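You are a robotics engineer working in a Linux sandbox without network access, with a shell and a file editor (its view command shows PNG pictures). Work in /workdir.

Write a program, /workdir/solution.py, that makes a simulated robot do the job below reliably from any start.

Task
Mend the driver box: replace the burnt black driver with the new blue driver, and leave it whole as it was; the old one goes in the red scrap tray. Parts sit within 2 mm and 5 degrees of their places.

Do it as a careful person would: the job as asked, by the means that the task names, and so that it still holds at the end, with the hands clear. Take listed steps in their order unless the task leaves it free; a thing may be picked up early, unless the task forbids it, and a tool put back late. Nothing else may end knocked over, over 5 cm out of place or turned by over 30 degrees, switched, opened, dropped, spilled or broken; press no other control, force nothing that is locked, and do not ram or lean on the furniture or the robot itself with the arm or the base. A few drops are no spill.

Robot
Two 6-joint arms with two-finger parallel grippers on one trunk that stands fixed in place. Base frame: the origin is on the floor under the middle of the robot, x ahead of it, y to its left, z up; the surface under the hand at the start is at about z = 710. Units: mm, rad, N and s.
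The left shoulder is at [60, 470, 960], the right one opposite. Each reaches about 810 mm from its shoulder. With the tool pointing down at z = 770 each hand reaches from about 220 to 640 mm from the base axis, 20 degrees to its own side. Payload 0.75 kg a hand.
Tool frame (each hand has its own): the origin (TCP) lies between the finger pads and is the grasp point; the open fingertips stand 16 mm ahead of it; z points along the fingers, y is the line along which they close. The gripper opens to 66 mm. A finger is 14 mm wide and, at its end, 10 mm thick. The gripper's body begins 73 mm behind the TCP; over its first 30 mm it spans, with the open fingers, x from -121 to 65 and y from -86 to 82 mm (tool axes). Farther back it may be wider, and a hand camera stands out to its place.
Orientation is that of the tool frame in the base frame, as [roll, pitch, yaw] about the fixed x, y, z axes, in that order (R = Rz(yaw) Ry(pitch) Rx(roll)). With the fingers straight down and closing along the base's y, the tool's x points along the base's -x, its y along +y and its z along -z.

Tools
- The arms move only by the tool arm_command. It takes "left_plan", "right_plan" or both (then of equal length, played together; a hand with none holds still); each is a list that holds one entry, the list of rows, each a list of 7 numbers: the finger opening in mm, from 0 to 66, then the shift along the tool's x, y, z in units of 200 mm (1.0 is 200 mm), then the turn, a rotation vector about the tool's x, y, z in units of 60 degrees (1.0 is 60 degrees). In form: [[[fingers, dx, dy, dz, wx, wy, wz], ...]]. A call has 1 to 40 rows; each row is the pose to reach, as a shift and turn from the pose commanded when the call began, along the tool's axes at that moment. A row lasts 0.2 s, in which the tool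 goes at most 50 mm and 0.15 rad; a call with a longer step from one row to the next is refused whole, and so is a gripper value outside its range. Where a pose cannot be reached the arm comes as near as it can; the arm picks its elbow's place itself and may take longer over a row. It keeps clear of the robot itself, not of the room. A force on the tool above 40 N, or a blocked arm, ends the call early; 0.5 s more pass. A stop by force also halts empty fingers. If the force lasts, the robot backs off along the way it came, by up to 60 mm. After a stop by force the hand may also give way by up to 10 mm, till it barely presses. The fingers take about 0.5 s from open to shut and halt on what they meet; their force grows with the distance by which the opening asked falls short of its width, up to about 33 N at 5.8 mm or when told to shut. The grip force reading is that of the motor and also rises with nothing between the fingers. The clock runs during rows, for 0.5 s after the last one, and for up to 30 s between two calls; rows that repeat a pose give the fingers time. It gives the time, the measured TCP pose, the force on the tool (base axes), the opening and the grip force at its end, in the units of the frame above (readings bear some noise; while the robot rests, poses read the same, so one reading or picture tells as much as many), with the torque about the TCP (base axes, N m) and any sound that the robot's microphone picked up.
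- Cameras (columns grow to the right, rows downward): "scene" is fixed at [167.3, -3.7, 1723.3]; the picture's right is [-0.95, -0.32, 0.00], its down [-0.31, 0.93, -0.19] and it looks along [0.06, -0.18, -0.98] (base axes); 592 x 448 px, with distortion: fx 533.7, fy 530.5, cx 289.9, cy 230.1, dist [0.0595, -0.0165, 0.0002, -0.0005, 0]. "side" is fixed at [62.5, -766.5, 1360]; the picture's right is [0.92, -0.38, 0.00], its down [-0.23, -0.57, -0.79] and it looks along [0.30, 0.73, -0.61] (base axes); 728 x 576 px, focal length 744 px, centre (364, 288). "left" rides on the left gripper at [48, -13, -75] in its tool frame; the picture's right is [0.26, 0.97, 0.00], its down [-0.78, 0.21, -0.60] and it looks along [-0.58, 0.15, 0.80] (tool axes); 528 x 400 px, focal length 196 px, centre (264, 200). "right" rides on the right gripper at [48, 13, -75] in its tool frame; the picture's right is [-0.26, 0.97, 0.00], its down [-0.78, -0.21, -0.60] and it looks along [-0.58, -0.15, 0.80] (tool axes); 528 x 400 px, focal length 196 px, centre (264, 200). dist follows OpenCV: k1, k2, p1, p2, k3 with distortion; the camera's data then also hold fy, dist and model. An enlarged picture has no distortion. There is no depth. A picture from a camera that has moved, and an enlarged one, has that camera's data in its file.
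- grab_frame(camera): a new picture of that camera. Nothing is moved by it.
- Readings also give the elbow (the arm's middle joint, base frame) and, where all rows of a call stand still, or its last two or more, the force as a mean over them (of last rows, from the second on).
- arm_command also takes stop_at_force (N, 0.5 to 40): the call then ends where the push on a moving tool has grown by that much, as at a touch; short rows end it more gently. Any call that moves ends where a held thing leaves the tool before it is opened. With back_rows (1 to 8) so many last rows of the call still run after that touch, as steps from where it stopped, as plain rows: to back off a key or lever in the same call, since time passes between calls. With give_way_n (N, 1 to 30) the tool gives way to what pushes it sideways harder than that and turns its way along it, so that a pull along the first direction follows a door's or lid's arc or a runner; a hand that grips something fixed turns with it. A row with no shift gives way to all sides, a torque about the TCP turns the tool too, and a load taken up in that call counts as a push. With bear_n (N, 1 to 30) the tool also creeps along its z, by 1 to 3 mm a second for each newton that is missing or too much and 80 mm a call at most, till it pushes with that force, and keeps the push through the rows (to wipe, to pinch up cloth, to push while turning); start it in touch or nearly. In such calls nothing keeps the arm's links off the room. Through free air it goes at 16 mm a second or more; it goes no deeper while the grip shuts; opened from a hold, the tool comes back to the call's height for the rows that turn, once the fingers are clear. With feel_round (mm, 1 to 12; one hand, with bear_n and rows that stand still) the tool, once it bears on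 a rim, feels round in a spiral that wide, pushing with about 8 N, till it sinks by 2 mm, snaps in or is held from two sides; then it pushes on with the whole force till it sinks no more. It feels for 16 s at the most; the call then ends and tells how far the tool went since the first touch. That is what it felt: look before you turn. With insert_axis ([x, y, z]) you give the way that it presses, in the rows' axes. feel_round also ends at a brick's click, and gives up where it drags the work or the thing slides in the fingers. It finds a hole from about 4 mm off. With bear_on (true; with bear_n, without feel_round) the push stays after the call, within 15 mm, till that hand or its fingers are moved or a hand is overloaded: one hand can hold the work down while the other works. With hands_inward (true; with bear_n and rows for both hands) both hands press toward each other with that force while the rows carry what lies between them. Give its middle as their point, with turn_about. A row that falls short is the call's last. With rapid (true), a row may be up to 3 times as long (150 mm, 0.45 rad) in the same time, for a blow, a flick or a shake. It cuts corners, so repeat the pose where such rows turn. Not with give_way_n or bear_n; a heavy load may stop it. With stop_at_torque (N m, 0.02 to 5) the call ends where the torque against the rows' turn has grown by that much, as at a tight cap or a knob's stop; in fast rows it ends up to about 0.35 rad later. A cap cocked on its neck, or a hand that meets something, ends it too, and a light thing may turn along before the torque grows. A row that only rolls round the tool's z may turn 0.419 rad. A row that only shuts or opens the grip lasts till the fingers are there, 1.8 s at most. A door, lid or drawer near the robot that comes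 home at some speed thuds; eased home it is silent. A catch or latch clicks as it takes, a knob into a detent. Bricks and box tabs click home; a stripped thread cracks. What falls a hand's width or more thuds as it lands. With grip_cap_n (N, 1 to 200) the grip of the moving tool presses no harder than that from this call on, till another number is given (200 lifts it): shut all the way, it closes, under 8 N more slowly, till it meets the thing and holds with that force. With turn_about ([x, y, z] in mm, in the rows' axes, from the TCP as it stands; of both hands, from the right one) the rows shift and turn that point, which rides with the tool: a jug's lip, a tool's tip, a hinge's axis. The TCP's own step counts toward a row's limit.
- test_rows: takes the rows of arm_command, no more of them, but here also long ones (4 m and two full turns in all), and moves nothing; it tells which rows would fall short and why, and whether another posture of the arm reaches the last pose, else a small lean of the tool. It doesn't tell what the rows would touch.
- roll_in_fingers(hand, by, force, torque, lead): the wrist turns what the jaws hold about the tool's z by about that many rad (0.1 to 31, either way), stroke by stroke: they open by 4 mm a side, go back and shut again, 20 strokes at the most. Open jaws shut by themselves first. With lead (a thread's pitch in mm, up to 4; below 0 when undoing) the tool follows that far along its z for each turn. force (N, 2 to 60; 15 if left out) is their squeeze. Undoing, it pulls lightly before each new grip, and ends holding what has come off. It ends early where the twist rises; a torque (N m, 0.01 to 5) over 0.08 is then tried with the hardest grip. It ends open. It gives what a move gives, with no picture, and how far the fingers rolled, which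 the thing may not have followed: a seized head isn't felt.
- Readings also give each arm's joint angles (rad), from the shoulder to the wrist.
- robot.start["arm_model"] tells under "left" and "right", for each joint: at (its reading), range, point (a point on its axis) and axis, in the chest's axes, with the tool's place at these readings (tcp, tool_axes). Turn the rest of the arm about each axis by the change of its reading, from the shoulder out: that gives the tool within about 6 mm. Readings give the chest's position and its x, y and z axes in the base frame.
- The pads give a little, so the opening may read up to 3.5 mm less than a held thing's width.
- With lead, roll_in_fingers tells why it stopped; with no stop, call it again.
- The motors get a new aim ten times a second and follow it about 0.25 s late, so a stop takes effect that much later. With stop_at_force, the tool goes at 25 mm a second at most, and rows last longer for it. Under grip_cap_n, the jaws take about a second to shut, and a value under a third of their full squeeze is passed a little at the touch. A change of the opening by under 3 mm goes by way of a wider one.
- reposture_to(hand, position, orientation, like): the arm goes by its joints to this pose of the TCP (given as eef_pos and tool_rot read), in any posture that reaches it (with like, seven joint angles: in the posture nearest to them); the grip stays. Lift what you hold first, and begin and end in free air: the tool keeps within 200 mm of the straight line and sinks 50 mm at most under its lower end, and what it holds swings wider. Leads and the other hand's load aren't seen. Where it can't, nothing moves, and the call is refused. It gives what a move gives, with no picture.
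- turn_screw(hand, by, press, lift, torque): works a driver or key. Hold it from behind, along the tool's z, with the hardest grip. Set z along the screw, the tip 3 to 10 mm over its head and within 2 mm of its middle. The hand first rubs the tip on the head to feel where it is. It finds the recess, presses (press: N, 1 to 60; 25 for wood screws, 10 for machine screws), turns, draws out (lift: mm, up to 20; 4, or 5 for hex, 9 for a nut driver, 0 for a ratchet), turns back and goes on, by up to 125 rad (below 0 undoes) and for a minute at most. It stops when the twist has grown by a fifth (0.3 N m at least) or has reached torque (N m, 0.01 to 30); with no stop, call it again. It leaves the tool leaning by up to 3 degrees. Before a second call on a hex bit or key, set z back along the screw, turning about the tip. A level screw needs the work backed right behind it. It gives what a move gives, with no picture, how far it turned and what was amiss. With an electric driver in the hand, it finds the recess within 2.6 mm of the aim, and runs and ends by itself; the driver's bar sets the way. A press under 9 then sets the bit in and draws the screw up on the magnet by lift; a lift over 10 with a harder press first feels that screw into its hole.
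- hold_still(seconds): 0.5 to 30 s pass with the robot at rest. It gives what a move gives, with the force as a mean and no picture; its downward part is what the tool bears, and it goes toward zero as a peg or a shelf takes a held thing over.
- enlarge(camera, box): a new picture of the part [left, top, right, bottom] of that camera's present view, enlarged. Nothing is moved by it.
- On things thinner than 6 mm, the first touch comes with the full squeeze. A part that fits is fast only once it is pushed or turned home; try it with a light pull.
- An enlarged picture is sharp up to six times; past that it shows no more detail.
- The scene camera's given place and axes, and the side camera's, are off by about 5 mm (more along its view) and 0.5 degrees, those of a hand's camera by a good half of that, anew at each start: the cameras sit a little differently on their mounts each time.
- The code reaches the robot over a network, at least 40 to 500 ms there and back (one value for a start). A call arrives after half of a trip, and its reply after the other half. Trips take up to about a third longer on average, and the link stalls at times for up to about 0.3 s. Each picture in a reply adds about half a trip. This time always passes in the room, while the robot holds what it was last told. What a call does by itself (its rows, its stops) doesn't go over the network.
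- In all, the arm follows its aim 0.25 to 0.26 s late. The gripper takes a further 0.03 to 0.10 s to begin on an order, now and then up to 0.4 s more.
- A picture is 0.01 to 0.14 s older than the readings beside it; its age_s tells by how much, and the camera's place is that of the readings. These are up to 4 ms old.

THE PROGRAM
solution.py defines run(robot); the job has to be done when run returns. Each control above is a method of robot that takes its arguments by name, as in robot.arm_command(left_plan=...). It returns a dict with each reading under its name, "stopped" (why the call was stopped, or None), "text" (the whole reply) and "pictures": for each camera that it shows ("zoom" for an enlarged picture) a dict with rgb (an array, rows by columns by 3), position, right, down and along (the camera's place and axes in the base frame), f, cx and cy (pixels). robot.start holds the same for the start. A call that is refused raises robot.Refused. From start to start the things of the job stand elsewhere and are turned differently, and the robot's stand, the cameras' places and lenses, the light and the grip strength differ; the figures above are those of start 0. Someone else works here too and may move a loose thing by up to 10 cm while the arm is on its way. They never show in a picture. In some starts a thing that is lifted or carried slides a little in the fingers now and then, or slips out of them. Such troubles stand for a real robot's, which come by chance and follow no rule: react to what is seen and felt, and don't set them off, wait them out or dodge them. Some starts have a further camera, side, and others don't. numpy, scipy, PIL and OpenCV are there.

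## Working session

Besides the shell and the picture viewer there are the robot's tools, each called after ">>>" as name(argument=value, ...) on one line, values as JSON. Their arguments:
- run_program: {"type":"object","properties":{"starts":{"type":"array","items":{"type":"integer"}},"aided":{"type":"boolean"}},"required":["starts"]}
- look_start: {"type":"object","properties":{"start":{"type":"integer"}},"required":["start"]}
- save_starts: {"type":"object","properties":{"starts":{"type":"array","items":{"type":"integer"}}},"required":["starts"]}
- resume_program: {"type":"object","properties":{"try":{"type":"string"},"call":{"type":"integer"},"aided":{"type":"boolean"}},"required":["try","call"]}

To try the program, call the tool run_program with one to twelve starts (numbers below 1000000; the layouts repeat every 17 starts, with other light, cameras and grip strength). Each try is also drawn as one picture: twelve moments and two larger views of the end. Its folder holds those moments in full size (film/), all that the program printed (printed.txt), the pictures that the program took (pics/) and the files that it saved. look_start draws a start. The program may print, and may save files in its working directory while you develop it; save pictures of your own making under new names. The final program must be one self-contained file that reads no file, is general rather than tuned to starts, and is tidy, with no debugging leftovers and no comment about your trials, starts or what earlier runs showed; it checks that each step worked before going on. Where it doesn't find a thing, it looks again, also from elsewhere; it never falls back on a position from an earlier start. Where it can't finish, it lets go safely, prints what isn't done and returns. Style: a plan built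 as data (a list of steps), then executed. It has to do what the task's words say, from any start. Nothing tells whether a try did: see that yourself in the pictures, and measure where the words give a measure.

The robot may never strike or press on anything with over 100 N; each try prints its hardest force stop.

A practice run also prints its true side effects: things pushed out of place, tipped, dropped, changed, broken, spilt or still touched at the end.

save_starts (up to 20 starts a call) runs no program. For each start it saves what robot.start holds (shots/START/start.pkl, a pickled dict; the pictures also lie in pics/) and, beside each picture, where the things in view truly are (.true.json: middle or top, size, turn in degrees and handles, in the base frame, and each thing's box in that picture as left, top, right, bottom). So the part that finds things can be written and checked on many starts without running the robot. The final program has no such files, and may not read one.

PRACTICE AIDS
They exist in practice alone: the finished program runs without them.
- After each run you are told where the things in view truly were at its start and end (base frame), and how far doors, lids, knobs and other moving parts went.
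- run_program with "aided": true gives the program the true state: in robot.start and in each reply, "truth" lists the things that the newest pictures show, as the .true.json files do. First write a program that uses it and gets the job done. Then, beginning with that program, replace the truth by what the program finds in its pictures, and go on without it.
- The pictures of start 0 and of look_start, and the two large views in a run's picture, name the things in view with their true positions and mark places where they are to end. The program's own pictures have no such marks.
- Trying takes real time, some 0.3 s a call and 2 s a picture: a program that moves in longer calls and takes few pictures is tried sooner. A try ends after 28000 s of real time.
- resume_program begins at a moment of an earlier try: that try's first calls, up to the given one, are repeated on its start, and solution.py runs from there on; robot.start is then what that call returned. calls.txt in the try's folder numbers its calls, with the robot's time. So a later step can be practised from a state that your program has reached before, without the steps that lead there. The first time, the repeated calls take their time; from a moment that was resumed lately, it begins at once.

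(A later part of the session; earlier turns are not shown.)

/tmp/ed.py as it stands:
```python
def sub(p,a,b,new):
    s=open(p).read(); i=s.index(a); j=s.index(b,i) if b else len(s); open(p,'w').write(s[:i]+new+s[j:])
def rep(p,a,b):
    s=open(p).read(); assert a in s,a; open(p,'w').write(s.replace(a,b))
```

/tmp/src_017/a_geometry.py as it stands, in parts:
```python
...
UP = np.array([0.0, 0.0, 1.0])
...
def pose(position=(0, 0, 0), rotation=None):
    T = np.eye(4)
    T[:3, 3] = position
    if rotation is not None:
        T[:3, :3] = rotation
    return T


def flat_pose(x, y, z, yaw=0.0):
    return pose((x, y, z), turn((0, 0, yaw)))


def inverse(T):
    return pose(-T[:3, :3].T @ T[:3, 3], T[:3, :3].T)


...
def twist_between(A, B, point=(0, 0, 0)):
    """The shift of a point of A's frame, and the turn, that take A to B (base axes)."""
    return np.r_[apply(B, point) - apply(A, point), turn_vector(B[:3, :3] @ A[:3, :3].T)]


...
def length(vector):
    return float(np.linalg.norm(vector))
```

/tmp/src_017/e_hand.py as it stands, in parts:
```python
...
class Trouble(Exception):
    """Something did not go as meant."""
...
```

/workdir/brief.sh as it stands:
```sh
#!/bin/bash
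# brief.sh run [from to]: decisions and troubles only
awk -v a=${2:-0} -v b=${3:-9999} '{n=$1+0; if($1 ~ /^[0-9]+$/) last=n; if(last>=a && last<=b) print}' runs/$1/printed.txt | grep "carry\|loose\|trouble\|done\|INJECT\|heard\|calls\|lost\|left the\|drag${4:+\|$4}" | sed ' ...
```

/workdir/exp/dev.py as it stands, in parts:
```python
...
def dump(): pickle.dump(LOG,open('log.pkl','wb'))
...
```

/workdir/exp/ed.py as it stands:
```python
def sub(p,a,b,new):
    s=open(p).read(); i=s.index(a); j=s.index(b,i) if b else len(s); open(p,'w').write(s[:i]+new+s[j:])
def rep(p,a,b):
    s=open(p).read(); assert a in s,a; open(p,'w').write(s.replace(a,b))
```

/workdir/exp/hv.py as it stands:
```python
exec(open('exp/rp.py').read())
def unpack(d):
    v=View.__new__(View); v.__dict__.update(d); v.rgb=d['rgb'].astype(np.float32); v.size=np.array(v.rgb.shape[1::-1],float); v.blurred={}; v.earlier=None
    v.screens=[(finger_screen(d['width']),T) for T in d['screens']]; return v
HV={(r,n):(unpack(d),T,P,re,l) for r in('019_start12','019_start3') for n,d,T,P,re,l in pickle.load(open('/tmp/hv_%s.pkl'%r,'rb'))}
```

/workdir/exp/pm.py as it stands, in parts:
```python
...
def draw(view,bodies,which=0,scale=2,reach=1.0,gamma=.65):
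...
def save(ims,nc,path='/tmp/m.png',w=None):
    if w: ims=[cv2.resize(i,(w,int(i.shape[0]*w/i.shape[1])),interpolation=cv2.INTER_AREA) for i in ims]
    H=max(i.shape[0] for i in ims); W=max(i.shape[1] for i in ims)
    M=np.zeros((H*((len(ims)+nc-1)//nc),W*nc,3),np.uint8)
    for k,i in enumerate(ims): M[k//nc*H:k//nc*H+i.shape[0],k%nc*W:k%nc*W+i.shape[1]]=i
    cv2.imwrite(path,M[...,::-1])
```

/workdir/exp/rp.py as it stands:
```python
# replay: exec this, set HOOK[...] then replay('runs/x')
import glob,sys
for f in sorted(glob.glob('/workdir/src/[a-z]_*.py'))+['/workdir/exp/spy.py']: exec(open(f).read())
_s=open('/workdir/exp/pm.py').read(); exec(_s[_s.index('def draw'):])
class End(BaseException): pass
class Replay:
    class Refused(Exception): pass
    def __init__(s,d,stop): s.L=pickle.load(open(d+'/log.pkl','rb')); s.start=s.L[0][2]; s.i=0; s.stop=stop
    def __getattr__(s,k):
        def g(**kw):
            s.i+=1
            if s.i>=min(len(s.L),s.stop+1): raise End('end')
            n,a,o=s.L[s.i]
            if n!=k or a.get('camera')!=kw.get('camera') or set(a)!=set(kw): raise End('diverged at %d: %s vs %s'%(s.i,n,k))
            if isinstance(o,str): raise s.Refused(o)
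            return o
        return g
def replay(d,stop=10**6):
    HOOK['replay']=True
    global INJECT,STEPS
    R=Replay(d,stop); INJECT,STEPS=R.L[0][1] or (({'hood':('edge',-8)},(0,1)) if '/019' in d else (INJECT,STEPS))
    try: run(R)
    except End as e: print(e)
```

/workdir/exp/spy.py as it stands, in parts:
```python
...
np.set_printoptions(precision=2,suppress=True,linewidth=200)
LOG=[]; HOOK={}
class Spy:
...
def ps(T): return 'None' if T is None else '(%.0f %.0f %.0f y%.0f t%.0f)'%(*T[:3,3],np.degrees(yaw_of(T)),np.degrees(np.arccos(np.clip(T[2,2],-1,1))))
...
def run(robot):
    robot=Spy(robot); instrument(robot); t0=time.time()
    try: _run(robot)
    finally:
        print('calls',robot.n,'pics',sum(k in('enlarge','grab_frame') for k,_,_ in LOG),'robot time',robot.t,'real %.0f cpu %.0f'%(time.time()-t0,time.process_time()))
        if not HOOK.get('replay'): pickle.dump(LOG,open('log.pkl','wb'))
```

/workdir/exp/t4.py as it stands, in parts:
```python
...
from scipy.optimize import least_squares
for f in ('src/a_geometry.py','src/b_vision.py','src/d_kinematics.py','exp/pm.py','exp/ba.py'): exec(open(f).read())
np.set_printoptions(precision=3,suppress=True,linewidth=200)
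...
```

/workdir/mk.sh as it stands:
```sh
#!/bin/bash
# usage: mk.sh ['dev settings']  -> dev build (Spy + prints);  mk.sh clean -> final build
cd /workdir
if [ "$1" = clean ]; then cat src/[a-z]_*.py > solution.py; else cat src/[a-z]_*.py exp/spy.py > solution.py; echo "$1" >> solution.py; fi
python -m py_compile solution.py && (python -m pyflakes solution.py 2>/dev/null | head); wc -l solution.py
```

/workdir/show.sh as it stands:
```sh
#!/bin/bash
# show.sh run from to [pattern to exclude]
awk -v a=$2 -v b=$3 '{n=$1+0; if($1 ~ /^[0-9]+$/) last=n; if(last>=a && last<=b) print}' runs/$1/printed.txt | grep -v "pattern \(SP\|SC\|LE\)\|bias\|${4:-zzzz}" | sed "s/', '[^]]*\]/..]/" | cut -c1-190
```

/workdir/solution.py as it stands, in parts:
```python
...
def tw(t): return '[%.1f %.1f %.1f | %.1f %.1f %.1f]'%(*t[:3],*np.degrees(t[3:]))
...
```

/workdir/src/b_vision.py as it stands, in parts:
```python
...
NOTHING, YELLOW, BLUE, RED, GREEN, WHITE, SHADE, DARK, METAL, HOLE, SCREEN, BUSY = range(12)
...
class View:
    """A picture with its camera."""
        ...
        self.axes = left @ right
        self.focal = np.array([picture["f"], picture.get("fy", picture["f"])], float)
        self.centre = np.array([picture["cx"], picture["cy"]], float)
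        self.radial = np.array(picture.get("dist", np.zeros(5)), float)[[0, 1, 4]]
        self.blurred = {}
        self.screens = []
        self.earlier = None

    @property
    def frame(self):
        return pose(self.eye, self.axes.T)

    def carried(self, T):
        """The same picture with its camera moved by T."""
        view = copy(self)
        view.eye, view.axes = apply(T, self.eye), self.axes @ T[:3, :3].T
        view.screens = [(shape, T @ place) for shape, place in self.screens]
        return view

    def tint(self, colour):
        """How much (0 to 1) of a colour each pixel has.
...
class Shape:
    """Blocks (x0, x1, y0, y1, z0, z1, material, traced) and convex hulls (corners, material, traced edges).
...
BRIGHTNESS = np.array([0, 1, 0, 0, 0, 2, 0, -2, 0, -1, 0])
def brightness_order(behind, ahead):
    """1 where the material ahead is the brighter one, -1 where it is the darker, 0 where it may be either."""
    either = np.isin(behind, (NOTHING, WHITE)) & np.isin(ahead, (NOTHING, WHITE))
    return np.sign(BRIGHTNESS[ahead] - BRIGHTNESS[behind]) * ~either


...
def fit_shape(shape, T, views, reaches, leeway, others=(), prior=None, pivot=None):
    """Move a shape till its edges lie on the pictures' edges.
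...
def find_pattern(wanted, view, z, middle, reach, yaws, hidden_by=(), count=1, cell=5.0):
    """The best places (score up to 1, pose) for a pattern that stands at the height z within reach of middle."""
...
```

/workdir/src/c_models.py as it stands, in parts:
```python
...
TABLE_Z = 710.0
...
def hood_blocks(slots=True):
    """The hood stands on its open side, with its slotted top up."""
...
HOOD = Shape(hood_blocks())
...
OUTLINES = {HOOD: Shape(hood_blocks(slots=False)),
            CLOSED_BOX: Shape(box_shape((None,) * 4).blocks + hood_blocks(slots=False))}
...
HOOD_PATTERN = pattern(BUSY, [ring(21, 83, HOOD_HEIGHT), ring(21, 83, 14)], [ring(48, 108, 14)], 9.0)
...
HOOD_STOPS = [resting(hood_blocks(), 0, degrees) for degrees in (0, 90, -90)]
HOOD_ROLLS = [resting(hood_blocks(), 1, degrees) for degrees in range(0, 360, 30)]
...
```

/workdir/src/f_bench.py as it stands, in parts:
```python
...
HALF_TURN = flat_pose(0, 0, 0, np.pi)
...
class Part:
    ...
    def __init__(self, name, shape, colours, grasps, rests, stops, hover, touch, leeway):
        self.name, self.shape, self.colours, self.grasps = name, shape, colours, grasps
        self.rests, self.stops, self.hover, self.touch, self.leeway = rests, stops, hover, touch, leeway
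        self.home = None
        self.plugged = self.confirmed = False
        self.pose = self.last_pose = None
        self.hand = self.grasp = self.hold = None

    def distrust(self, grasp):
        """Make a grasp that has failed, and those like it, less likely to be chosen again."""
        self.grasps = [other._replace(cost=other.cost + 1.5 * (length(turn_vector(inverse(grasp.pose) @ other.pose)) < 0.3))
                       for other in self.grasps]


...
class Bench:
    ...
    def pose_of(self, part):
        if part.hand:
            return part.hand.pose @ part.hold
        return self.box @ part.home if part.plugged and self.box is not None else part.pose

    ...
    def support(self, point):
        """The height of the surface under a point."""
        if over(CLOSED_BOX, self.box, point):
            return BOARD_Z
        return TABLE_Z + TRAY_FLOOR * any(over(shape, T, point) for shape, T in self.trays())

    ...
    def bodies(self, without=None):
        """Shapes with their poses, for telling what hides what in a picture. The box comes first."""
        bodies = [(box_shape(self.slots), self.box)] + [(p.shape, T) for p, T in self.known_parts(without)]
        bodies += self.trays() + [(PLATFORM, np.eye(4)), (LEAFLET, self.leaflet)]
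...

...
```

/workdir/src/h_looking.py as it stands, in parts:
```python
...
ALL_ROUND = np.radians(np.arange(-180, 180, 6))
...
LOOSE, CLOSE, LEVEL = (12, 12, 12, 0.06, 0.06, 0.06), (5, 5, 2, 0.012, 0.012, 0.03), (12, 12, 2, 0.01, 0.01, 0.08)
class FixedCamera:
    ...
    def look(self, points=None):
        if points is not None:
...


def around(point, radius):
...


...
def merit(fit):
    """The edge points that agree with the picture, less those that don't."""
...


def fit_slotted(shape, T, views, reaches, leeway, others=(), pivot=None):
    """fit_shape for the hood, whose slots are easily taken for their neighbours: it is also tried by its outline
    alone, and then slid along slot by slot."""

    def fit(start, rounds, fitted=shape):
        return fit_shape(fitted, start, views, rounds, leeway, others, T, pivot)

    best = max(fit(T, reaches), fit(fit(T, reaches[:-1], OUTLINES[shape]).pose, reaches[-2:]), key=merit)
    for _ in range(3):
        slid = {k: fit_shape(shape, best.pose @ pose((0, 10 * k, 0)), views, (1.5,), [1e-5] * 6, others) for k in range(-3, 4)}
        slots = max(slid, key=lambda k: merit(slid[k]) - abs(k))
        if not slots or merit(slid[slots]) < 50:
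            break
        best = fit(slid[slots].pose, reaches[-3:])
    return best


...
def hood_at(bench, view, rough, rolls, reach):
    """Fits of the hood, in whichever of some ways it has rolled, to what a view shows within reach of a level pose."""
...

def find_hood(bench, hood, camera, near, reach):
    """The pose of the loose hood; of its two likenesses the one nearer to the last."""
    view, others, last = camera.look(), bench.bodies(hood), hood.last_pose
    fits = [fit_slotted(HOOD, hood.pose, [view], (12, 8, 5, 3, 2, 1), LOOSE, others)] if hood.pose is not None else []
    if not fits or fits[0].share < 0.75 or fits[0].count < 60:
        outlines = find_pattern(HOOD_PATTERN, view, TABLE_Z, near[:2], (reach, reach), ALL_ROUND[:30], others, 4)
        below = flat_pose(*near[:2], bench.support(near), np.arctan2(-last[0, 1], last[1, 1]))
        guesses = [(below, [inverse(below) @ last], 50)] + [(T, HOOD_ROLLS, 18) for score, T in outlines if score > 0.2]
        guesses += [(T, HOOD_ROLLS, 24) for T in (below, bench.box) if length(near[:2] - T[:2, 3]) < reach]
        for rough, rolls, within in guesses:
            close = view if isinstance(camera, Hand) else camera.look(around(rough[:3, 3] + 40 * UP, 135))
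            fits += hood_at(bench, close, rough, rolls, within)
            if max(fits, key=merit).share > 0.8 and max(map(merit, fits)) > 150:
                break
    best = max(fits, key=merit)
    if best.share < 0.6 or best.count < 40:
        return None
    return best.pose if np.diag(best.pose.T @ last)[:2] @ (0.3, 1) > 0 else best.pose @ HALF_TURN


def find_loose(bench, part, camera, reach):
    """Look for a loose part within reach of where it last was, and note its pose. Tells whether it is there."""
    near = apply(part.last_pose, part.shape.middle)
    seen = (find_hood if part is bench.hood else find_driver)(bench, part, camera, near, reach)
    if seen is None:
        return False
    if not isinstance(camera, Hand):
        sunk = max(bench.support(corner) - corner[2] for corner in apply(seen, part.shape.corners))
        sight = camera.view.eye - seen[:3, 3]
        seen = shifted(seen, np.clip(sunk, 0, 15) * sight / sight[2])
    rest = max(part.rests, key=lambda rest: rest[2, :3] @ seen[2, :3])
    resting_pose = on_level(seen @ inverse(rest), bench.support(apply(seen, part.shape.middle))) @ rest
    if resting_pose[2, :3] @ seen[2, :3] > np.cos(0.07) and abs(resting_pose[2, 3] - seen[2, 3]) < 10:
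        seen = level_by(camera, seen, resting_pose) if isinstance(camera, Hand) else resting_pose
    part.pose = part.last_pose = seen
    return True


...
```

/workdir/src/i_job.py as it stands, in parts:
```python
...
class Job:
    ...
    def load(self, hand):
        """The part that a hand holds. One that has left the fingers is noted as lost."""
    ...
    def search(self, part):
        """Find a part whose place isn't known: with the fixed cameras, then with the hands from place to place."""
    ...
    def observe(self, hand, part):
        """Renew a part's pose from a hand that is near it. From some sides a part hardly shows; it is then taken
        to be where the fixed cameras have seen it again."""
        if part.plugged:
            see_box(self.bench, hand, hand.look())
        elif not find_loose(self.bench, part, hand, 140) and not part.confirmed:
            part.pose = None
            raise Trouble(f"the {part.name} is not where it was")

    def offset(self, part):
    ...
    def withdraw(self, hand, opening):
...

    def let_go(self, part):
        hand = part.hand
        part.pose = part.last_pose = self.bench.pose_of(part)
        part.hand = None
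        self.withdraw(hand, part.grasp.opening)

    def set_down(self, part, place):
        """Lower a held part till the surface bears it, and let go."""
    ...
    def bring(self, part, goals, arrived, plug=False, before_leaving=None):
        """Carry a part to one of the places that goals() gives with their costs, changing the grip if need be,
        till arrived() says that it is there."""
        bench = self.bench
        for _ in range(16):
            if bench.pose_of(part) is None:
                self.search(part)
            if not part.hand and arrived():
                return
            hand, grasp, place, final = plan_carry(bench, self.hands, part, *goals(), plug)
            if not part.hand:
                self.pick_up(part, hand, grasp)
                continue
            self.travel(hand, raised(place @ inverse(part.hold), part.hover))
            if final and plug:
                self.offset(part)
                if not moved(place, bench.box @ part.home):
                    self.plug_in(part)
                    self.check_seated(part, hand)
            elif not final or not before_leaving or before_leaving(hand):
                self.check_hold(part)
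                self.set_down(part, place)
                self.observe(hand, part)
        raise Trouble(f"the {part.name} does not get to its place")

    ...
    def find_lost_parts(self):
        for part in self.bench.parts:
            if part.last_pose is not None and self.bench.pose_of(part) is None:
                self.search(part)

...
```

View /tmp/m.png

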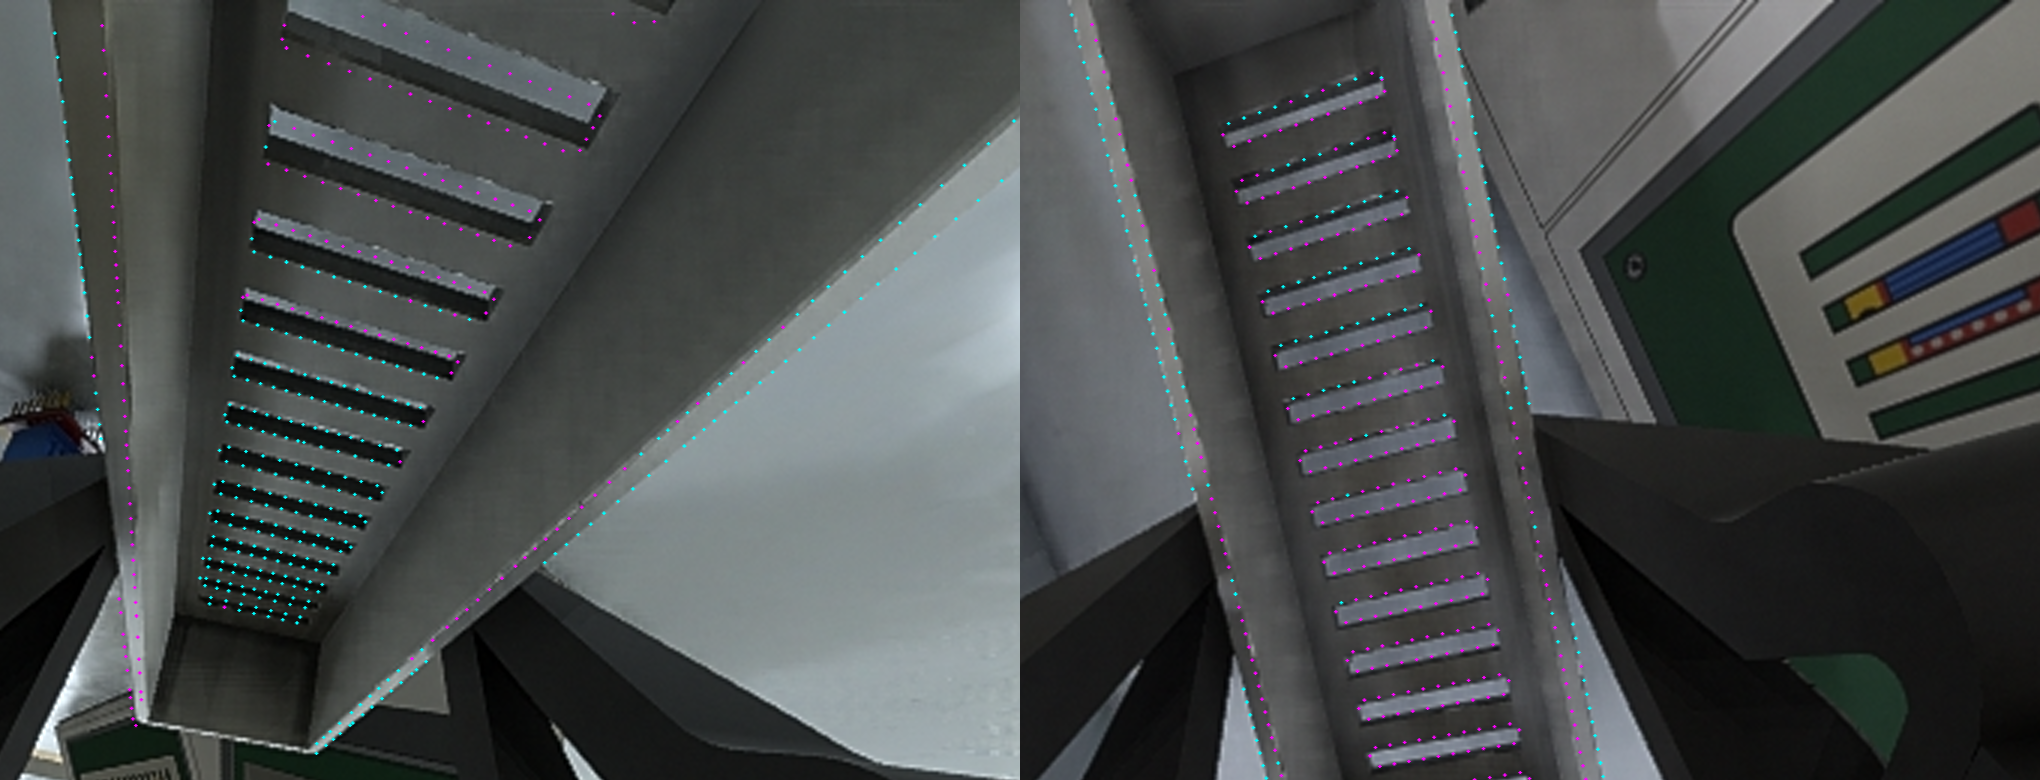

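```bash
cd /workdir && cat > exp/t27.py <<'E'
exec(open('exp/hv.py').read())
keys=[('019_start12',n) for n in(54,56,61,63,69)]+[('019_start3',n) for n in(55,57,66,68,74)]
def test(name):
    print(name)
    for k in keys:
        v,T,P,r,l=HV[k]; f=fit_slotted(HOOD,T,[v],r,l); print('  ',k[1],'%.2f %d'%(f.share,f.count),tw(twist_between(np.eye(4),inverse(T)@f.pose,HOOD.middle)))
bo=brightness_order
def brightness_order(b,a): return bo(b,a)*~((np.minimum(a,b)==SHADE)&(np.maximum(a,b)==HOLE))
test('a')
def brightness_order(b,a): return bo(b,a)*~((a==SHADE)|(b==SHADE))
test('b')
B=[b if b[6]!=HOLE else b[:4]+(34.9,35.03)+b[6:] for b in hood_blocks()]
O=OUTLINES[HOOD]; HOOD=Shape(B); OUTLINES[HOOD]=O
test('c either')
brightness_order=bo
test('c')
E
python exp/t27.py
```

```text
a
   54 0.70 243 [-0.2 -12.1 6.7 | 3.5 2.5 1.0]
   56 0.78 377 [0.4 -11.2 -1.2 | -0.1 -0.6 0.3]
   61 0.67 346 [-0.2 -0.5 -0.9 | 0.3 0.4 -0.0]
   63 0.62 327 [0.4 -0.3 0.5 | 0.1 0.5 0.4]
   69 0.73 255 [1.2 0.2 0.7 | -0.3 0.9 -3.5]
   55 0.98 536 [-5.0 5.8 3.4 | -0.4 -2.2 -1.9]
   57 0.84 500 [-1.0 -0.3 -0.1 | -0.0 0.0 -0.1]
   66 0.73 466 [-0.1 0.0 1.2 | -0.5 -0.0 -0.2]
   68 0.75 475 [0.2 0.2 0.0 | 0.8 -0.2 0.2]
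   74 0.84 420 [0.1 -1.3 -1.2 | 0.1 0.3 1.4]
b
   54 0.71 248 [-0.1 -12.0 6.6 | 3.5 2.5 1.0]
   56 0.81 388 [0.4 -11.2 -1.2 | -0.1 -0.4 0.3]
   61 0.73 396 [-0.4 -10.4 -1.0 | 0.3 0.8 -0.2]
   63 0.67 352 [0.4 -0.4 0.6 | 0.1 0.4 0.4]
   69 0.73 252 [1.3 0.3 0.7 | -0.3 1.1 -3.4]
   55 0.98 495 [-4.9 5.8 3.3 | -0.4 -2.0 -2.0]
   57 0.82 492 [-1.0 -0.3 -0.1 | 0.1 0.1 -0.1]
   66 0.76 486 [-0.1 0.0 1.2 | -0.5 -0.0 -0.2]
   68 0.85 535 [0.1 0.1 0.2 | 0.8 0.3 0.0]
   74 0.90 449 [0.2 -1.3 -1.1 | 0.1 0.1 1.5]
c either
   54 0.78 108 [-1.9 -0.3 10.7 | -0.9 -2.2 -0.4]
   56 0.41 88 [5.2 0.4 -7.4 | 0.8 26.4 1.6]
   61 0.66 121 [0.9 -0.2 -0.8 | 0.7 7.1 -0.3]
   63 0.51 95 [-0.3 -0.2 -1.5 | 1.7 1.2 -0.2]
   69 0.68 135 [1.2 0.3 0.5 | -0.2 1.0 -3.5]
   55 0.98 188 [-4.7 6.0 3.6 | -0.0 -1.3 -1.9]
   57 0.89 248 [-0.8 0.2 -0.0 | 0.7 0.8 -0.1]
   66 0.78 235 [-0.1 0.2 0.9 | -0.1 -0.3 -0.1]
   68 0.89 268 [-0.2 0.8 1.0 | 0.4 -0.5 -0.1]
   74 0.70 176 [-3.0 0.1 4.7 | -3.3 -3.2 1.7]
c
   54 0.67 88 [-1.6 -0.3 11.4 | -0.6 -1.5 -0.4]
   56 0.49 104 [0.9 16.0 -0.2 | 0.2 25.8 0.1]
   61 0.67 121 [-0.1 -0.1 -0.2 | -0.4 0.9 -0.0]
   63 0.46 86 [0.2 -0.1 0.1 | 0.5 0.3 0.2]
   69 0.52 100 [2.1 1.6 2.5 | -2.0 1.9 -2.8]
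   55 0.99 230 [-4.6 6.0 3.6 | 0.0 -0.8 -1.9]
   57 0.89 248 [-0.8 0.2 0.0 | 0.7 0.7 -0.1]
   66 0.70 212 [-0.1 0.2 0.9 | -0.1 -0.4 -0.1]
   68 0.73 219 [-0.2 0.8 1.0 | 0.4 -0.5 -0.1]
   74 0.54 122 [-0.5 0.1 -2.4 | 2.5 6.5 1.3]
```

```bash
cd /workdir && cat > exp/t28.py <<'E'
exec(open('exp/rp.py').read())
L=pickle.load(open('runs/019_start3/log.pkl','rb'))
V=lambda i: View(list(L[i][2]['pictures'].values())[0])
B=Bench(); B.box=flat_pose(307,46,752); B.hood.plugged=False; B.leaflet=flat_pose(505,25,710,.12); B.scrap_tray=flat_pose(260,-155,710); B.spares_tray=flat_pose(255,230,710)
oth=B.bodies(B.hood); ims=[]
for i in (76,77):
  v=V(i); T=flat_pose(411,-163,710,np.radians(34))@HOOD_STOPS[1]; f=fit_slotted(HOOD,T,[v],(8,5,3,2,1),LOOSE,oth); print(ps(T),f.share,f.count,ps(f.pose))
  ims.append(draw(v,[(HOOD,f.pose)]+oth))
save(ims,2,w=900)
E
python exp/t28.py
```

```text
(401 -148 795 y34 t90) 0.7567567567567568 28 (401 -148 793 y31 t89)
(401 -148 795 y34 t90) 0.9351851851851852 101 (411 -144 772 y25 t90)
```

View /tmp/m.png

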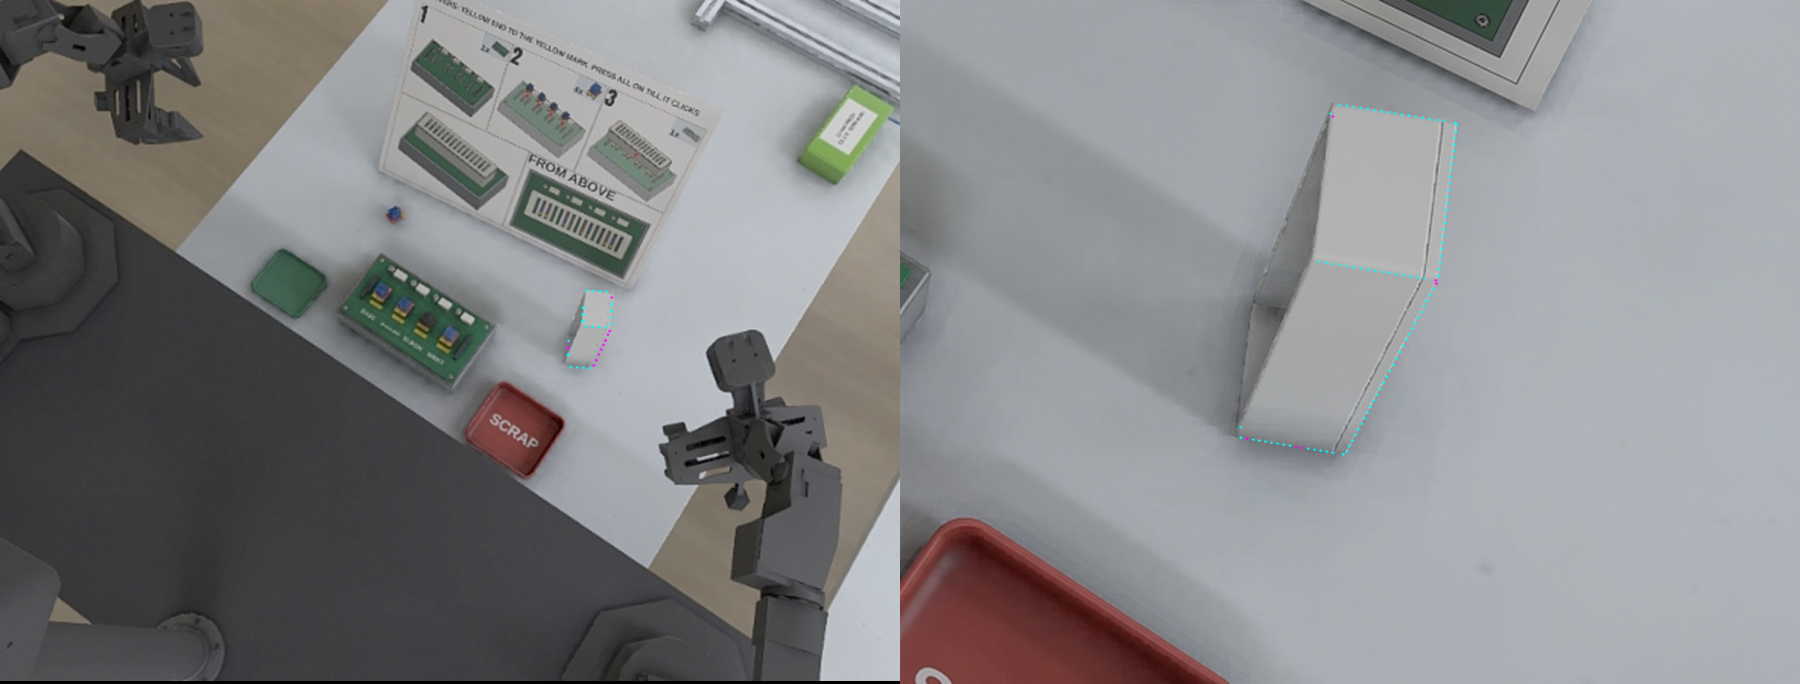

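```bash
cd /workdir && grep -h -B6 "loose hood scene True" runs/017_start24/printed.txt runs/019_*/printed.txt | grep -o "0\.[6-9][0-9] n[0-9]* ([^)]*)" | sort -u | head -20; python - <<'E'
exec(open('exp/ed.py').read())
rep('src/b_vision.py','''    return np.sign(BRIGHTNESS[ahead] - BRIGHTNESS[behind]) * ~either
''','''    return np.sign(BRIGHTNESS[ahead] - BRIGHTNESS[behind]) * ~(either | (behind == SHADE) | (ahead == SHADE))
''')
sub('src/h_looking.py','def find_hood(','def find_loose(','''def find_hood(bench, hood, camera, near, reach):
    """The pose of the loose hood; of its two likenesses the one nearer to the last."""
    view, others, last = camera.look(), bench.bodies(hood), hood.last_pose

    def close_view(point):
        return view if isinstance(camera, Hand) else camera.look(around(point, 135))

    best = fit_slotted(HOOD, last, [close_view(near)], (12, 8, 5, 3, 2, 1), LOOSE, others)
    if best.share < 0.7 or best.count < 50:
        outlines = find_pattern(HOOD_PATTERN, view, TABLE_Z, near[:2], (reach, reach), ALL_ROUND[:30], others, 4)
        below = flat_pose(*near[:2], bench.support(near), np.arctan2(-last[0, 1], last[1, 1]))
        guesses = [(below, [inverse(below) @ last], 50)] + [(T, HOOD_ROLLS, 18) for score, T in outlines if score > 0.2]
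        guesses += [(T, HOOD_ROLLS, 24) for T in (below, bench.box) if length(near[:2] - T[:2, 3]) < reach]
        for rough, rolls, within in guesses:
            fits = hood_at(bench, close_view(rough[:3, 3] + 40 * UP), rough, rolls, within)
            best = max([best] + [fit for fit in fits if fit.share > 0.68 and fit.count > 80], key=merit)
            if best.share > 0.8 and merit(best) > 150:
                break
    if best.share < (0.6 if hood.pose is not None else 0.68) or best.count < 40:
        return None
    return best.pose if np.diag(best.pose.T @ last)[:2] @ (0.3, 1) > 0 else best.pose @ HALF_TURN


''')
rep('src/h_looking.py','np.clip(sunk, 0, 15)','np.clip(sunk, 0, 30)')
sub('src/h_looking.py','    for _ in range(3):\n        slid','    return best','''    def slid(slots):
        """The best fit slid along the hood: its worth, less the more the farther it leaves the first pose."""
        there = fit_shape(shape, best.pose @ pose((0, 10 * slots, 0)), views, (1.5,), [1e-5] * 6, others)
        return merit(there) - 1.5 * ((inverse(T) @ there.pose)[1, 3] / leeway[1]) ** 2 - abs(slots), slots, there

    for _ in range(3):
        _, slots, there = max(map(slid, range(-3, 4)), key=lambda entry: entry[0])
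        if not slots or merit(there) < 50:
            break
        best = fit(there.pose, reaches[-3:])
''')
rep('src/h_looking.py','''    best = max(fit(T, reaches), fit(fit(T, reaches[:-1], OUTLINES[shape]).pose, reaches[-2:]), key=merit)
    def slid''','''    def slid''')
rep('src/h_looking.py','''    for _ in range(3):
        _, slots, there''','''    best = max(fit(T, reaches), fit(fit(T, reaches[:-1], OUTLINES[shape]).pose, reaches[-2:]), key=merit)
    for _ in range(3):
        _, slots, there''')
rep('src/h_looking.py','''    part.pose = part.last_pose = seen
''','''    part.pose = part.last_pose = seen
    part.doubted = False
''')
rep('src/f_bench.py','self.plugged = self.confirmed = False','self.plugged = self.doubted = self.confirmed = False')
rep('src/f_bench.py','''    def distrust(self, grasp):''','''    @property
    def missing(self):
        return not self.plugged and not self.hand and (self.pose is None or self.doubted)

    def distrust(self, grasp):''')
rep('src/i_job.py','''            part.pose = None
            raise Trouble(f"the {part.name} is not where it was")''','''            part.doubted = True
            raise Trouble(f"the {part.name} is not where it was")''')
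rep('src/i_job.py','''            part.pose = None
            raise
''','''            part.doubted = True
            raise
''')
rep('src/i_job.py','''            if bench.pose_of(part) is None:
                self.search(part)''','''            if part.missing:
                self.search(part)''')
rep('src/i_job.py','if part.last_pose is not None and self.bench.pose_of(part) is None:','if part.last_pose is not None and part.missing:')
rep('src/i_job.py','''        part.hand = None
        self.withdraw(hand, part.grasp.opening)

    def set_down''','''        part.hand, part.doubted = None, False
        self.withdraw(hand, part.grasp.opening)

    def set_down''')
E
cat > exp/t27.py <<'E'
exec(open('exp/hv.py').read())
for k in HV:
    v,T,P,r,l=HV[k]; f=fit_slotted(HOOD,T,[v],r,l); print('  ',k[1],'%.2f %d'%(f.share,f.count),tw(twist_between(np.eye(4),inverse(T)@f.pose,HOOD.middle)),'was y %.0f'%(inverse(T)@P)[1,3])
E
python exp/t27.py
```

```text
0.61 n204 (547 -243 712 y4 t77)
0.61 n204 (547 -244 711 y5 t77)
0.61 n204 (548 -244 711 y5 t77)
0.61 n205 (547 -243 712 y4 t77)
0.62 n206 (548 -244 711 y5 t77)
0.65 n341 (463 117 683 y-159 t31)
0.67 n139 (555 -203 714 y2 t77)
0.67 n82 (391 360 743 y100 t110)
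0.70 n289 (494 -241 736 y168 t128)
0.70 n290 (494 -241 736 y168 t128)
0.72 n331 (494 -241 738 y169 t128)
0.72 n333 (494 -241 738 y169 t128)
0.72 n334 (494 -241 738 y169 t128)
0.73 n335 (494 -241 738 y169 t128)
0.73 n336 (494 -241 738 y169 t128)
0.74 n340 (494 -241 738 y169 t128)
0.75 n345 (494 -241 738 y169 t128)
0.78 n697 (462 -10 735 y173 t180)
0.80 n121 (390 319 730 y-43 t89)
0.83 n570 (482 130 745 y20 t179)
   36 0.96 503 [0.2 1.6 -2.2 | 0.2 0.0 -0.3] was y 2
   52 0.47 161 [-7.0 -11.2 21.3 | 0.2 2.9 1.3] was y -9
   54 0.71 248 [-0.1 -12.0 6.6 | 3.5 2.5 1.0] was y -11
   56 0.81 388 [0.4 -11.2 -1.2 | -0.1 -0.4 0.3] was y -1
   61 0.75 386 [-0.3 -0.5 -0.8 | 0.5 0.6 -0.3] was y -1
   63 0.67 352 [0.4 -0.4 0.6 | 0.1 0.4 0.4] was y 0
   69 0.73 252 [1.3 0.3 0.7 | -0.3 1.1 -3.4] was y 1
   87 1.00 127 [3.1 0.1 0.3 | 0.4 -2.8 1.7] was y 0
   89 0.97 134 [-0.9 0.7 0.6 | -0.2 -0.9 -0.6] was y 1
   98 0.96 134 [-1.3 0.3 -0.3 | 0.2 0.9 0.1] was y 0
   100 0.94 131 [-0.1 0.5 -0.1 | 0.0 0.2 -0.6] was y 0
   107 0.92 114 [-0.6 0.6 1.2 | -0.5 1.3 -2.5] was y 0
   109 0.98 53 [-2.6 -5.2 9.5 | 0.1 -2.5 2.6] was y -5
   111 0.76 297 [-0.0 -0.8 -0.0 | 3.0 0.3 2.1] was y 0
   118 0.92 384 [0.0 -0.8 0.3 | 0.3 -0.3 -0.7] was y -1
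   120 0.92 381 [-0.0 0.1 0.1 | 0.1 0.0 -0.1] was y -20
   127 0.99 384 [2.1 23.7 -2.3 | 3.1 -3.9 -0.4] was y 25
   129 0.98 403 [-5.2 -2.0 3.6 | -0.9 2.6 1.4] was y -2
   33 0.94 500 [-0.1 -0.4 -0.7 | 0.1 0.1 -0.0] was y -0
   55 0.98 495 [-4.9 5.8 3.3 | -0.4 -2.0 -2.0] was y 6
   57 0.82 492 [-1.0 -0.3 -0.1 | 0.1 0.1 -0.1] was y -0
   66 0.76 486 [-0.1 0.0 1.2 | -0.5 -0.0 -0.2] was y -1
   68 0.85 535 [0.1 0.1 0.2 | 0.8 0.3 0.0] was y 1
   74 0.90 449 [0.2 -1.3 -1.1 | 0.1 0.1 1.5] was y 4
   102 0.35 48 [-3.4 1.2 -0.6 | 4.4 -0.6 0.2] was y -1
   104 0.75 110 [-0.2 1.3 -0.3 | -1.6 2.4 -1.9] was y 1
   106 0.81 363 [-0.5 1.1 1.1 | 1.7 0.1 0.7] was y 2
   115 0.95 504 [-0.1 3.1 -0.1 | 0.3 -0.0 0.4] was y 3
   117 0.85 456 [-0.0 -0.6 -0.1 | 0.1 0.0 -0.1] was y -1
   123 0.95 364 [1.7 -0.9 -1.3 | -0.7 -1.4 -0.2] was y -1
```

```bash
cd /workdir && python - <<'E'
exec(open('exp/ed.py').read())
rep('exp/spy.py','LOG=[]; HOOK={}','''LOG=[]; HOOK={}; TRACE=[]
import builtins
def print(*a,**k):
    s=' '.join(map(str,a)); TRACE.append(s)
    if HOOK.get('replay') or not HOOK.get('live') or s[:4] in('trou','not ','call'): builtins.print(*a,**k)''')
rep('exp/spy.py',"robot=Spy(robot); instrument","HOOK['live']=1; robot=Spy(robot); instrument")
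rep('exp/spy.py',"pickle.dump(LOG,open('log.pkl','wb'))","pickle.dump(LOG,open('log.pkl','wb')); open('trace.txt','w').write('\\n'.join(TRACE)+'\\n')")
E
sed -i 's#runs/$1/printed.txt#$(ls runs/$1/trace.txt runs/$1/printed.txt 2>/dev/null | sort -r | head -1)#' brief.sh show.sh; ./mk.sh; ./brief.sh 019_start3 | head -2; df -h /workdir | tail -1; du -sh runs
```

```text
1978 solution.py
19  43.3 loose new driver scene True (432 172 710 y156 t0) [([430.0, 165.0, 722.0], 156.0, 0)]
done: find the box, the trays and the new driver
/dev/vda        252G  3.0G   79G   4% /
1.3G	runs
```

>>> run_program(starts=[102,103,104,105,106,108], aided=true)

```text
start 102: the program ran to its end; ended at 266 s after 139 calls; force stops 0; side effects: none; picture: runs/020_start102/film.png
truly, at the start (base frame, mm): blue driver middle [305.0, -3.0, 768.0], turned -90.0 degrees; blue driver middle [305.0, -41.0, 768.0], turned -90.0 degrees; blue driver middle [299.0, 138.0, 726.0], turned -18.0 degrees; blue driver middle [305.0, -117.0, 768.0], turned -90.0 degrees; white slotted hood middle [305.0, -60.0, 770.0], turned -90.0 degrees; burnt black driver middle [305.0, -79.0, 768.0], turned -90.0 degrees; red scrap tray top [255.0, -260.0, 714.0], turned -90.0 degrees; stepper driver box middle [305.0, -60.0, 736.0], turned -90.0 degrees; green spares tray middle [267.0, 122.0, 714.0], turned -114.0 degrees; leaflet middle [590.0, -185.0, 843.0], turned -75.0 degrees; red scrap tray middle [255.0, -260.0, 722.0], turned -90.0 degrees
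truly, at the end (base frame, mm): blue driver middle [305.0, -3.0, 768.0], turned -90.0 degrees; blue driver middle [305.0, -41.0, 768.0], turned -90.0 degrees; blue driver middle [305.0, -79.0, 767.0], turned -90.0 degrees; blue driver middle [305.0, -117.0, 768.0], turned -90.0 degrees; white slotted hood middle [305.0, -60.0, 770.0], turned -90.0 degrees; burnt black driver middle [255.0, -259.0, 726.0], turned -89.0 degrees; red scrap tray top [255.0, -260.0, 714.0], turned -90.0 degrees; red scrap tray middle [255.0, -260.0, 722.0], turned -90.0 degrees; green spares tray middle [267.0, 122.0, 714.0], turned -114.0 degrees; leaflet middle [590.0, -185.0, 843.0], turned -75.0 degrees; stepper driver box middle [305.0, -60.0, 736.0], turned -90.0 degrees
calls 139 pics 49 robot time 266.2 real 401 cpu 48

start 103: the program ran to its end; ended at 398 s after 182 calls; force stops 0; side effects: none; picture: runs/020_start103/film.png
truly, at the start (base frame, mm): blue driver middle [455.0, -3.0, 768.0], turned -90.0 degrees; blue driver middle [455.0, -41.0, 768.0], turned -90.0 degrees; blue driver middle [554.0, -67.0, 722.0], turned 93.0 degrees; blue driver middle [455.0, -117.0, 768.0], turned -90.0 degrees; white slotted hood middle [455.0, -60.0, 770.0], turned -90.0 degrees; burnt black driver middle [455.0, -79.0, 768.0], turned -90.0 degrees; red scrap tray top [405.0, -260.0, 714.0], turned -90.0 degrees; red scrap tray middle [405.0, -260.0, 722.0], turned -90.0 degrees; stepper driver box middle [455.0, -60.0, 736.0], turned -90.0 degrees; green spares tray middle [405.0, 130.0, 714.0], turned -90.0 degrees
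truly, at the end (base frame, mm): blue driver middle [455.0, -3.0, 768.0], turned -90.0 degrees; blue driver middle [455.0, -41.0, 768.0], turned -90.0 degrees; blue driver middle [455.0, -79.0, 767.0], turned -90.0 degrees; blue driver middle [455.0, -117.0, 768.0], turned -90.0 degrees; white slotted hood middle [455.0, -60.0, 771.0], turned -90.0 degrees; burnt black driver middle [400.0, -256.0, 726.0], turned -90.0 degrees; red scrap tray top [405.0, -260.0, 714.0], turned -90.0 degrees; red scrap tray middle [405.0, -260.0, 722.0], turned -90.0 degrees; green spares tray middle [405.0, 130.0, 714.0], turned -90.0 degrees; stepper driver box middle [455.0, -60.0, 736.0], turned -90.0 degrees
trouble: the fingers shut to 17 mm, which is not on the new driver
trouble: the right arm stopped in row 5 (right hand): the held thing left the tool; the commanded pose is now the measured one
trouble: the hood slipped out of the fingers
calls 182 pics 61 robot time 397.8 real 596 cpu 87

start 104: the program ran to its end; ended at 332 s after 143 calls; force stops 0; side effects: none; picture: runs/020_start104/film.png
truly, at the start (base frame, mm): blue driver middle [355.0, 47.0, 768.0], turned -90.0 degrees; blue driver middle [355.0, 9.0, 768.0], turned -90.0 degrees; blue driver middle [481.0, -77.0, 722.0], turned 46.0 degrees; blue driver middle [355.0, -67.0, 768.0], turned -90.0 degrees; white slotted hood middle [355.0, -10.0, 770.0], turned -90.0 degrees; burnt black driver middle [355.0, -29.0, 768.0], turned -90.0 degrees; red scrap tray top [305.0, -210.0, 714.0], turned -90.0 degrees; red scrap tray middle [305.0, -210.0, 722.0], turned -90.0 degrees; stepper driver box middle [355.0, -10.0, 736.0], turned -90.0 degrees; green spares tray middle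 [305.0, 180.0, 714.0], turned -90.0 degrees; leaflet middle [660.0, -89.0, 843.0], turned -92.0 degrees
truly, at the end (base frame, mm): blue driver middle [355.0, 47.0, 768.0], turned -90.0 degrees; blue driver middle [355.0, 9.0, 768.0], turned -90.0 degrees; blue driver middle [355.0, -29.0, 767.0], turned -90.0 degrees; blue driver middle [355.0, -67.0, 768.0], turned -90.0 degrees; white slotted hood middle [355.0, -10.0, 770.0], turned -90.0 degrees; burnt black driver middle [305.0, -210.0, 726.0], turned -89.0 degrees; red scrap tray top [305.0, -210.0, 714.0], turned -90.0 degrees; red scrap tray middle [305.0, -210.0, 722.0], turned -90.0 degrees; green spares tray middle [305.0, 180.0, 714.0], turned -90.0 degrees; stepper driver box middle [355.0, -10.0, 736.0], turned -90.0 degrees
trouble: the new driver does not sit in its place
calls 143 pics 53 robot time 331.8 real 506 cpu 54

start 105: the program ran to its end; ended at 471 s after 164 calls; force stops 0; side effects: none; picture: runs/020_start105/film.png
truly, at the start (base frame, mm): blue driver middle [305.0, 97.0, 768.0], turned -90.0 degrees; blue driver middle [305.0, 59.0, 768.0], turned -90.0 degrees; blue driver middle [430.0, 165.0, 722.0], turned 66.0 degrees; blue driver middle [305.0, -17.0, 768.0], turned -90.0 degrees; white slotted hood middle [305.0, 40.0, 770.0], turned -90.0 degrees; burnt black driver middle [305.0, 21.0, 768.0], turned -90.0 degrees; red scrap tray top [255.0, -160.0, 714.0], turned -90.0 degrees; red scrap tray middle [255.0, -160.0, 722.0], turned -90.0 degrees; stepper driver box middle [305.0, 40.0, 736.0], turned -90.0 degrees; green spares tray middle [255.0, 230.0, 714.0], turned -90.0 degrees; leaflet middle [597.0, 36.0, 843.0], turned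 -83.0 degrees
truly, at the end (base frame, mm): blue driver middle [305.0, 97.0, 768.0], turned -90.0 degrees; blue driver middle [305.0, 59.0, 768.0], turned -90.0 degrees; blue driver middle [430.0, 165.0, 722.0], turned 66.0 degrees; blue driver middle [305.0, -17.0, 768.0], turned -90.0 degrees; white slotted hood middle [411.0, -172.0, 727.0], turned -91.0 degrees; burnt black driver middle [305.0, 20.0, 768.0], turned -89.0 degrees; red scrap tray top [255.0, -160.0, 714.0], turned -90.0 degrees; green spares tray middle [255.0, 230.0, 714.0], turned -90.0 degrees; red scrap tray middle [255.0, -160.0, 722.0], turned -90.0 degrees; stepper driver box middle [305.0, 40.0, 736.0], turned -90.0 degrees
trouble: the fingers shut to 16 mm, which is not on the burnt driver
trouble: the fingers shut to 17 mm, which is not on the burnt driver
trouble: the fingers shut to 17 mm, which is not on the burnt driver
trouble: the fingers shut to 17 mm, which is not on the burnt driver
trouble: the right fingers meet something on their way down
trouble: the fingers shut to 17 mm, which is not on the burnt driver
trouble: the fingers shut to 18 mm, which is not on the burnt driver
not done: put the burnt driver in the scrap tray; plug the new driver in; put the hood back; move the hands clear
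calls 164 pics 54 robot time 470.4 real 621 cpu 73

start 106: the program ran to its end; ended at 481 s after 224 calls; force stops 0; side effects: none; picture: runs/020_start106/film.png
truly, at the start (base frame, mm): blue driver middle [305.0, 47.0, 768.0], turned -90.0 degrees; blue driver middle [305.0, 9.0, 768.0], turned -90.0 degrees; blue driver middle [348.0, 173.0, 726.0], turned -99.0 degrees; blue driver middle [305.0, -67.0, 768.0], turned -90.0 degrees; white slotted hood middle [305.0, -10.0, 770.0], turned -90.0 degrees; burnt black driver middle [305.0, -29.0, 768.0], turned -90.0 degrees; red scrap tray top [255.0, -210.0, 714.0], turned -90.0 degrees; green spares tray middle [348.0, 173.0, 714.0], turned -99.0 degrees; stepper driver box middle [305.0, -10.0, 736.0], turned -90.0 degrees; red scrap tray middle [255.0, -210.0, 722.0], turned -90.0 degrees; leaflet middle [631.0, -90.0, 843.0], turned -108.0 degrees
truly, at the end (base frame, mm): blue driver middle [305.0, 47.0, 768.0], turned -90.0 degrees; blue driver middle [305.0, 9.0, 768.0], turned -90.0 degrees; blue driver middle [305.0, -29.0, 767.0], turned -90.0 degrees; blue driver middle [305.0, -67.0, 768.0], turned -90.0 degrees; white slotted hood middle [305.0, -10.0, 769.0], turned -90.0 degrees; burnt black driver middle [261.0, -201.0, 726.0], turned -91.0 degrees; red scrap tray top [255.0, -210.0, 714.0], turned -90.0 degrees; red scrap tray middle [255.0, -210.0, 722.0], turned -90.0 degrees; green spares tray middle [348.0, 173.0, 714.0], turned -99.0 degrees; stepper driver box middle [305.0, -10.0, 736.0], turned -90.0 degrees
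trouble: the new driver does not sit in its place
trouble: the new driver does not sit in its place
trouble: the new driver does not sit in its place
calls 224 pics 79 robot time 480.6 real 713 cpu 79

start 108: the program ran to its end; ended at 237 s after 126 calls; force stops 0; side effects: none; picture: runs/020_start108/film.png
truly, at the start (base frame, mm): blue driver middle [455.0, 97.0, 768.0], turned -90.0 degrees; blue driver middle [455.0, 59.0, 768.0], turned -90.0 degrees; blue driver middle [548.0, 242.0, 718.0], turned 2.0 degrees; blue driver middle [455.0, -17.0, 768.0], turned -90.0 degrees; white slotted hood middle [455.0, 40.0, 770.0], turned -90.0 degrees; burnt black driver middle [455.0, 21.0, 768.0], turned -90.0 degrees; red scrap tray top [405.0, -160.0, 714.0], turned -90.0 degrees; green spares tray middle [479.0, 246.0, 714.0], turned -70.0 degrees; stepper driver box middle [455.0, 40.0, 736.0], turned -90.0 degrees; red scrap tray middle [405.0, -160.0, 722.0], turned -90.0 degrees
truly, at the end (base frame, mm): blue driver middle [456.0, 96.0, 768.0], turned -90.0 degrees; blue driver middle [456.0, 58.0, 768.0], turned -90.0 degrees; blue driver middle [526.0, 181.0, 718.0], turned 60.0 degrees; blue driver middle [456.0, -18.0, 768.0], turned -90.0 degrees; white slotted hood middle [351.0, 178.0, 727.0], turned -120.0 degrees; burnt black driver middle [405.0, -159.0, 726.0], turned -122.0 degrees; red scrap tray top [405.0, -160.0, 714.0], turned -90.0 degrees; leaflet middle [776.0, -52.0, 843.0], turned -109.0 degrees; green spares tray middle [479.0, 246.0, 714.0], turned -70.0 degrees; stepper driver box middle [456.0, 39.0, 736.0], turned -90.0 degrees; red scrap tray middle [405.0, -160.0, 722.0], turned -90.0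 degrees
trouble: the fingers shut to 0 mm, which is not on the new driver
trouble: the left arm refuses: -7.580109036058539 is not a number from -7.5 to 7.5
trouble: the left arm refuses: -7.580109036058539 is not a number from -7.5 to 7.5
trouble: the left arm refuses: -7.580109036058539 is not a number from -7.5 to 7.5
trouble: the left arm refuses: -7.580109036058539 is not a number from -7.5 to 7.5
trouble: the left arm refuses: -7.580109036058539 is not a number from -7.5 to 7.5
trouble: the left arm refuses: -7.580109036058539 is not a number from -7.5 to 7.5
trouble: the left arm refuses: -7.580109036058539 is not a number from -7.5 to 7.5
trouble: the left arm refuses: -7.580109036058539 is not a number from -7.5 to 7.5
trouble: the left arm refuses: -7.580109036058539 is not a number from -7.5 to 7.5
trouble: the left arm refuses: -7.580109036058539 is not a number from -7.5 to 7.5
trouble: the left arm refuses: -7.580109036058539 is not a number from -7.5 to 7.5
trouble: the left arm refuses: -7.580109036058539 is not a number from -7.5 to 7.5
trouble: the left arm refuses: -7.580109036058539 is not a number from -7.5 to 7.5
trouble: the left arm refuses: -7.580109036058539 is not a number from -7.5 to 7.5
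trouble: the left arm refuses: -7.580109036058539 is not a number from -7.5 to 7.5
trouble: the left arm refuses: -7.580109036058539 is not a number from -7.5 to 7.5
trouble: the left arm refuses: -7.580109036058539 is not a number from -7.5 to 7.5
not done: plug the new driver in; put the hood back; move the hands clear
calls 126 pics 34 robot time 234.6 real 346 cpu 49
```

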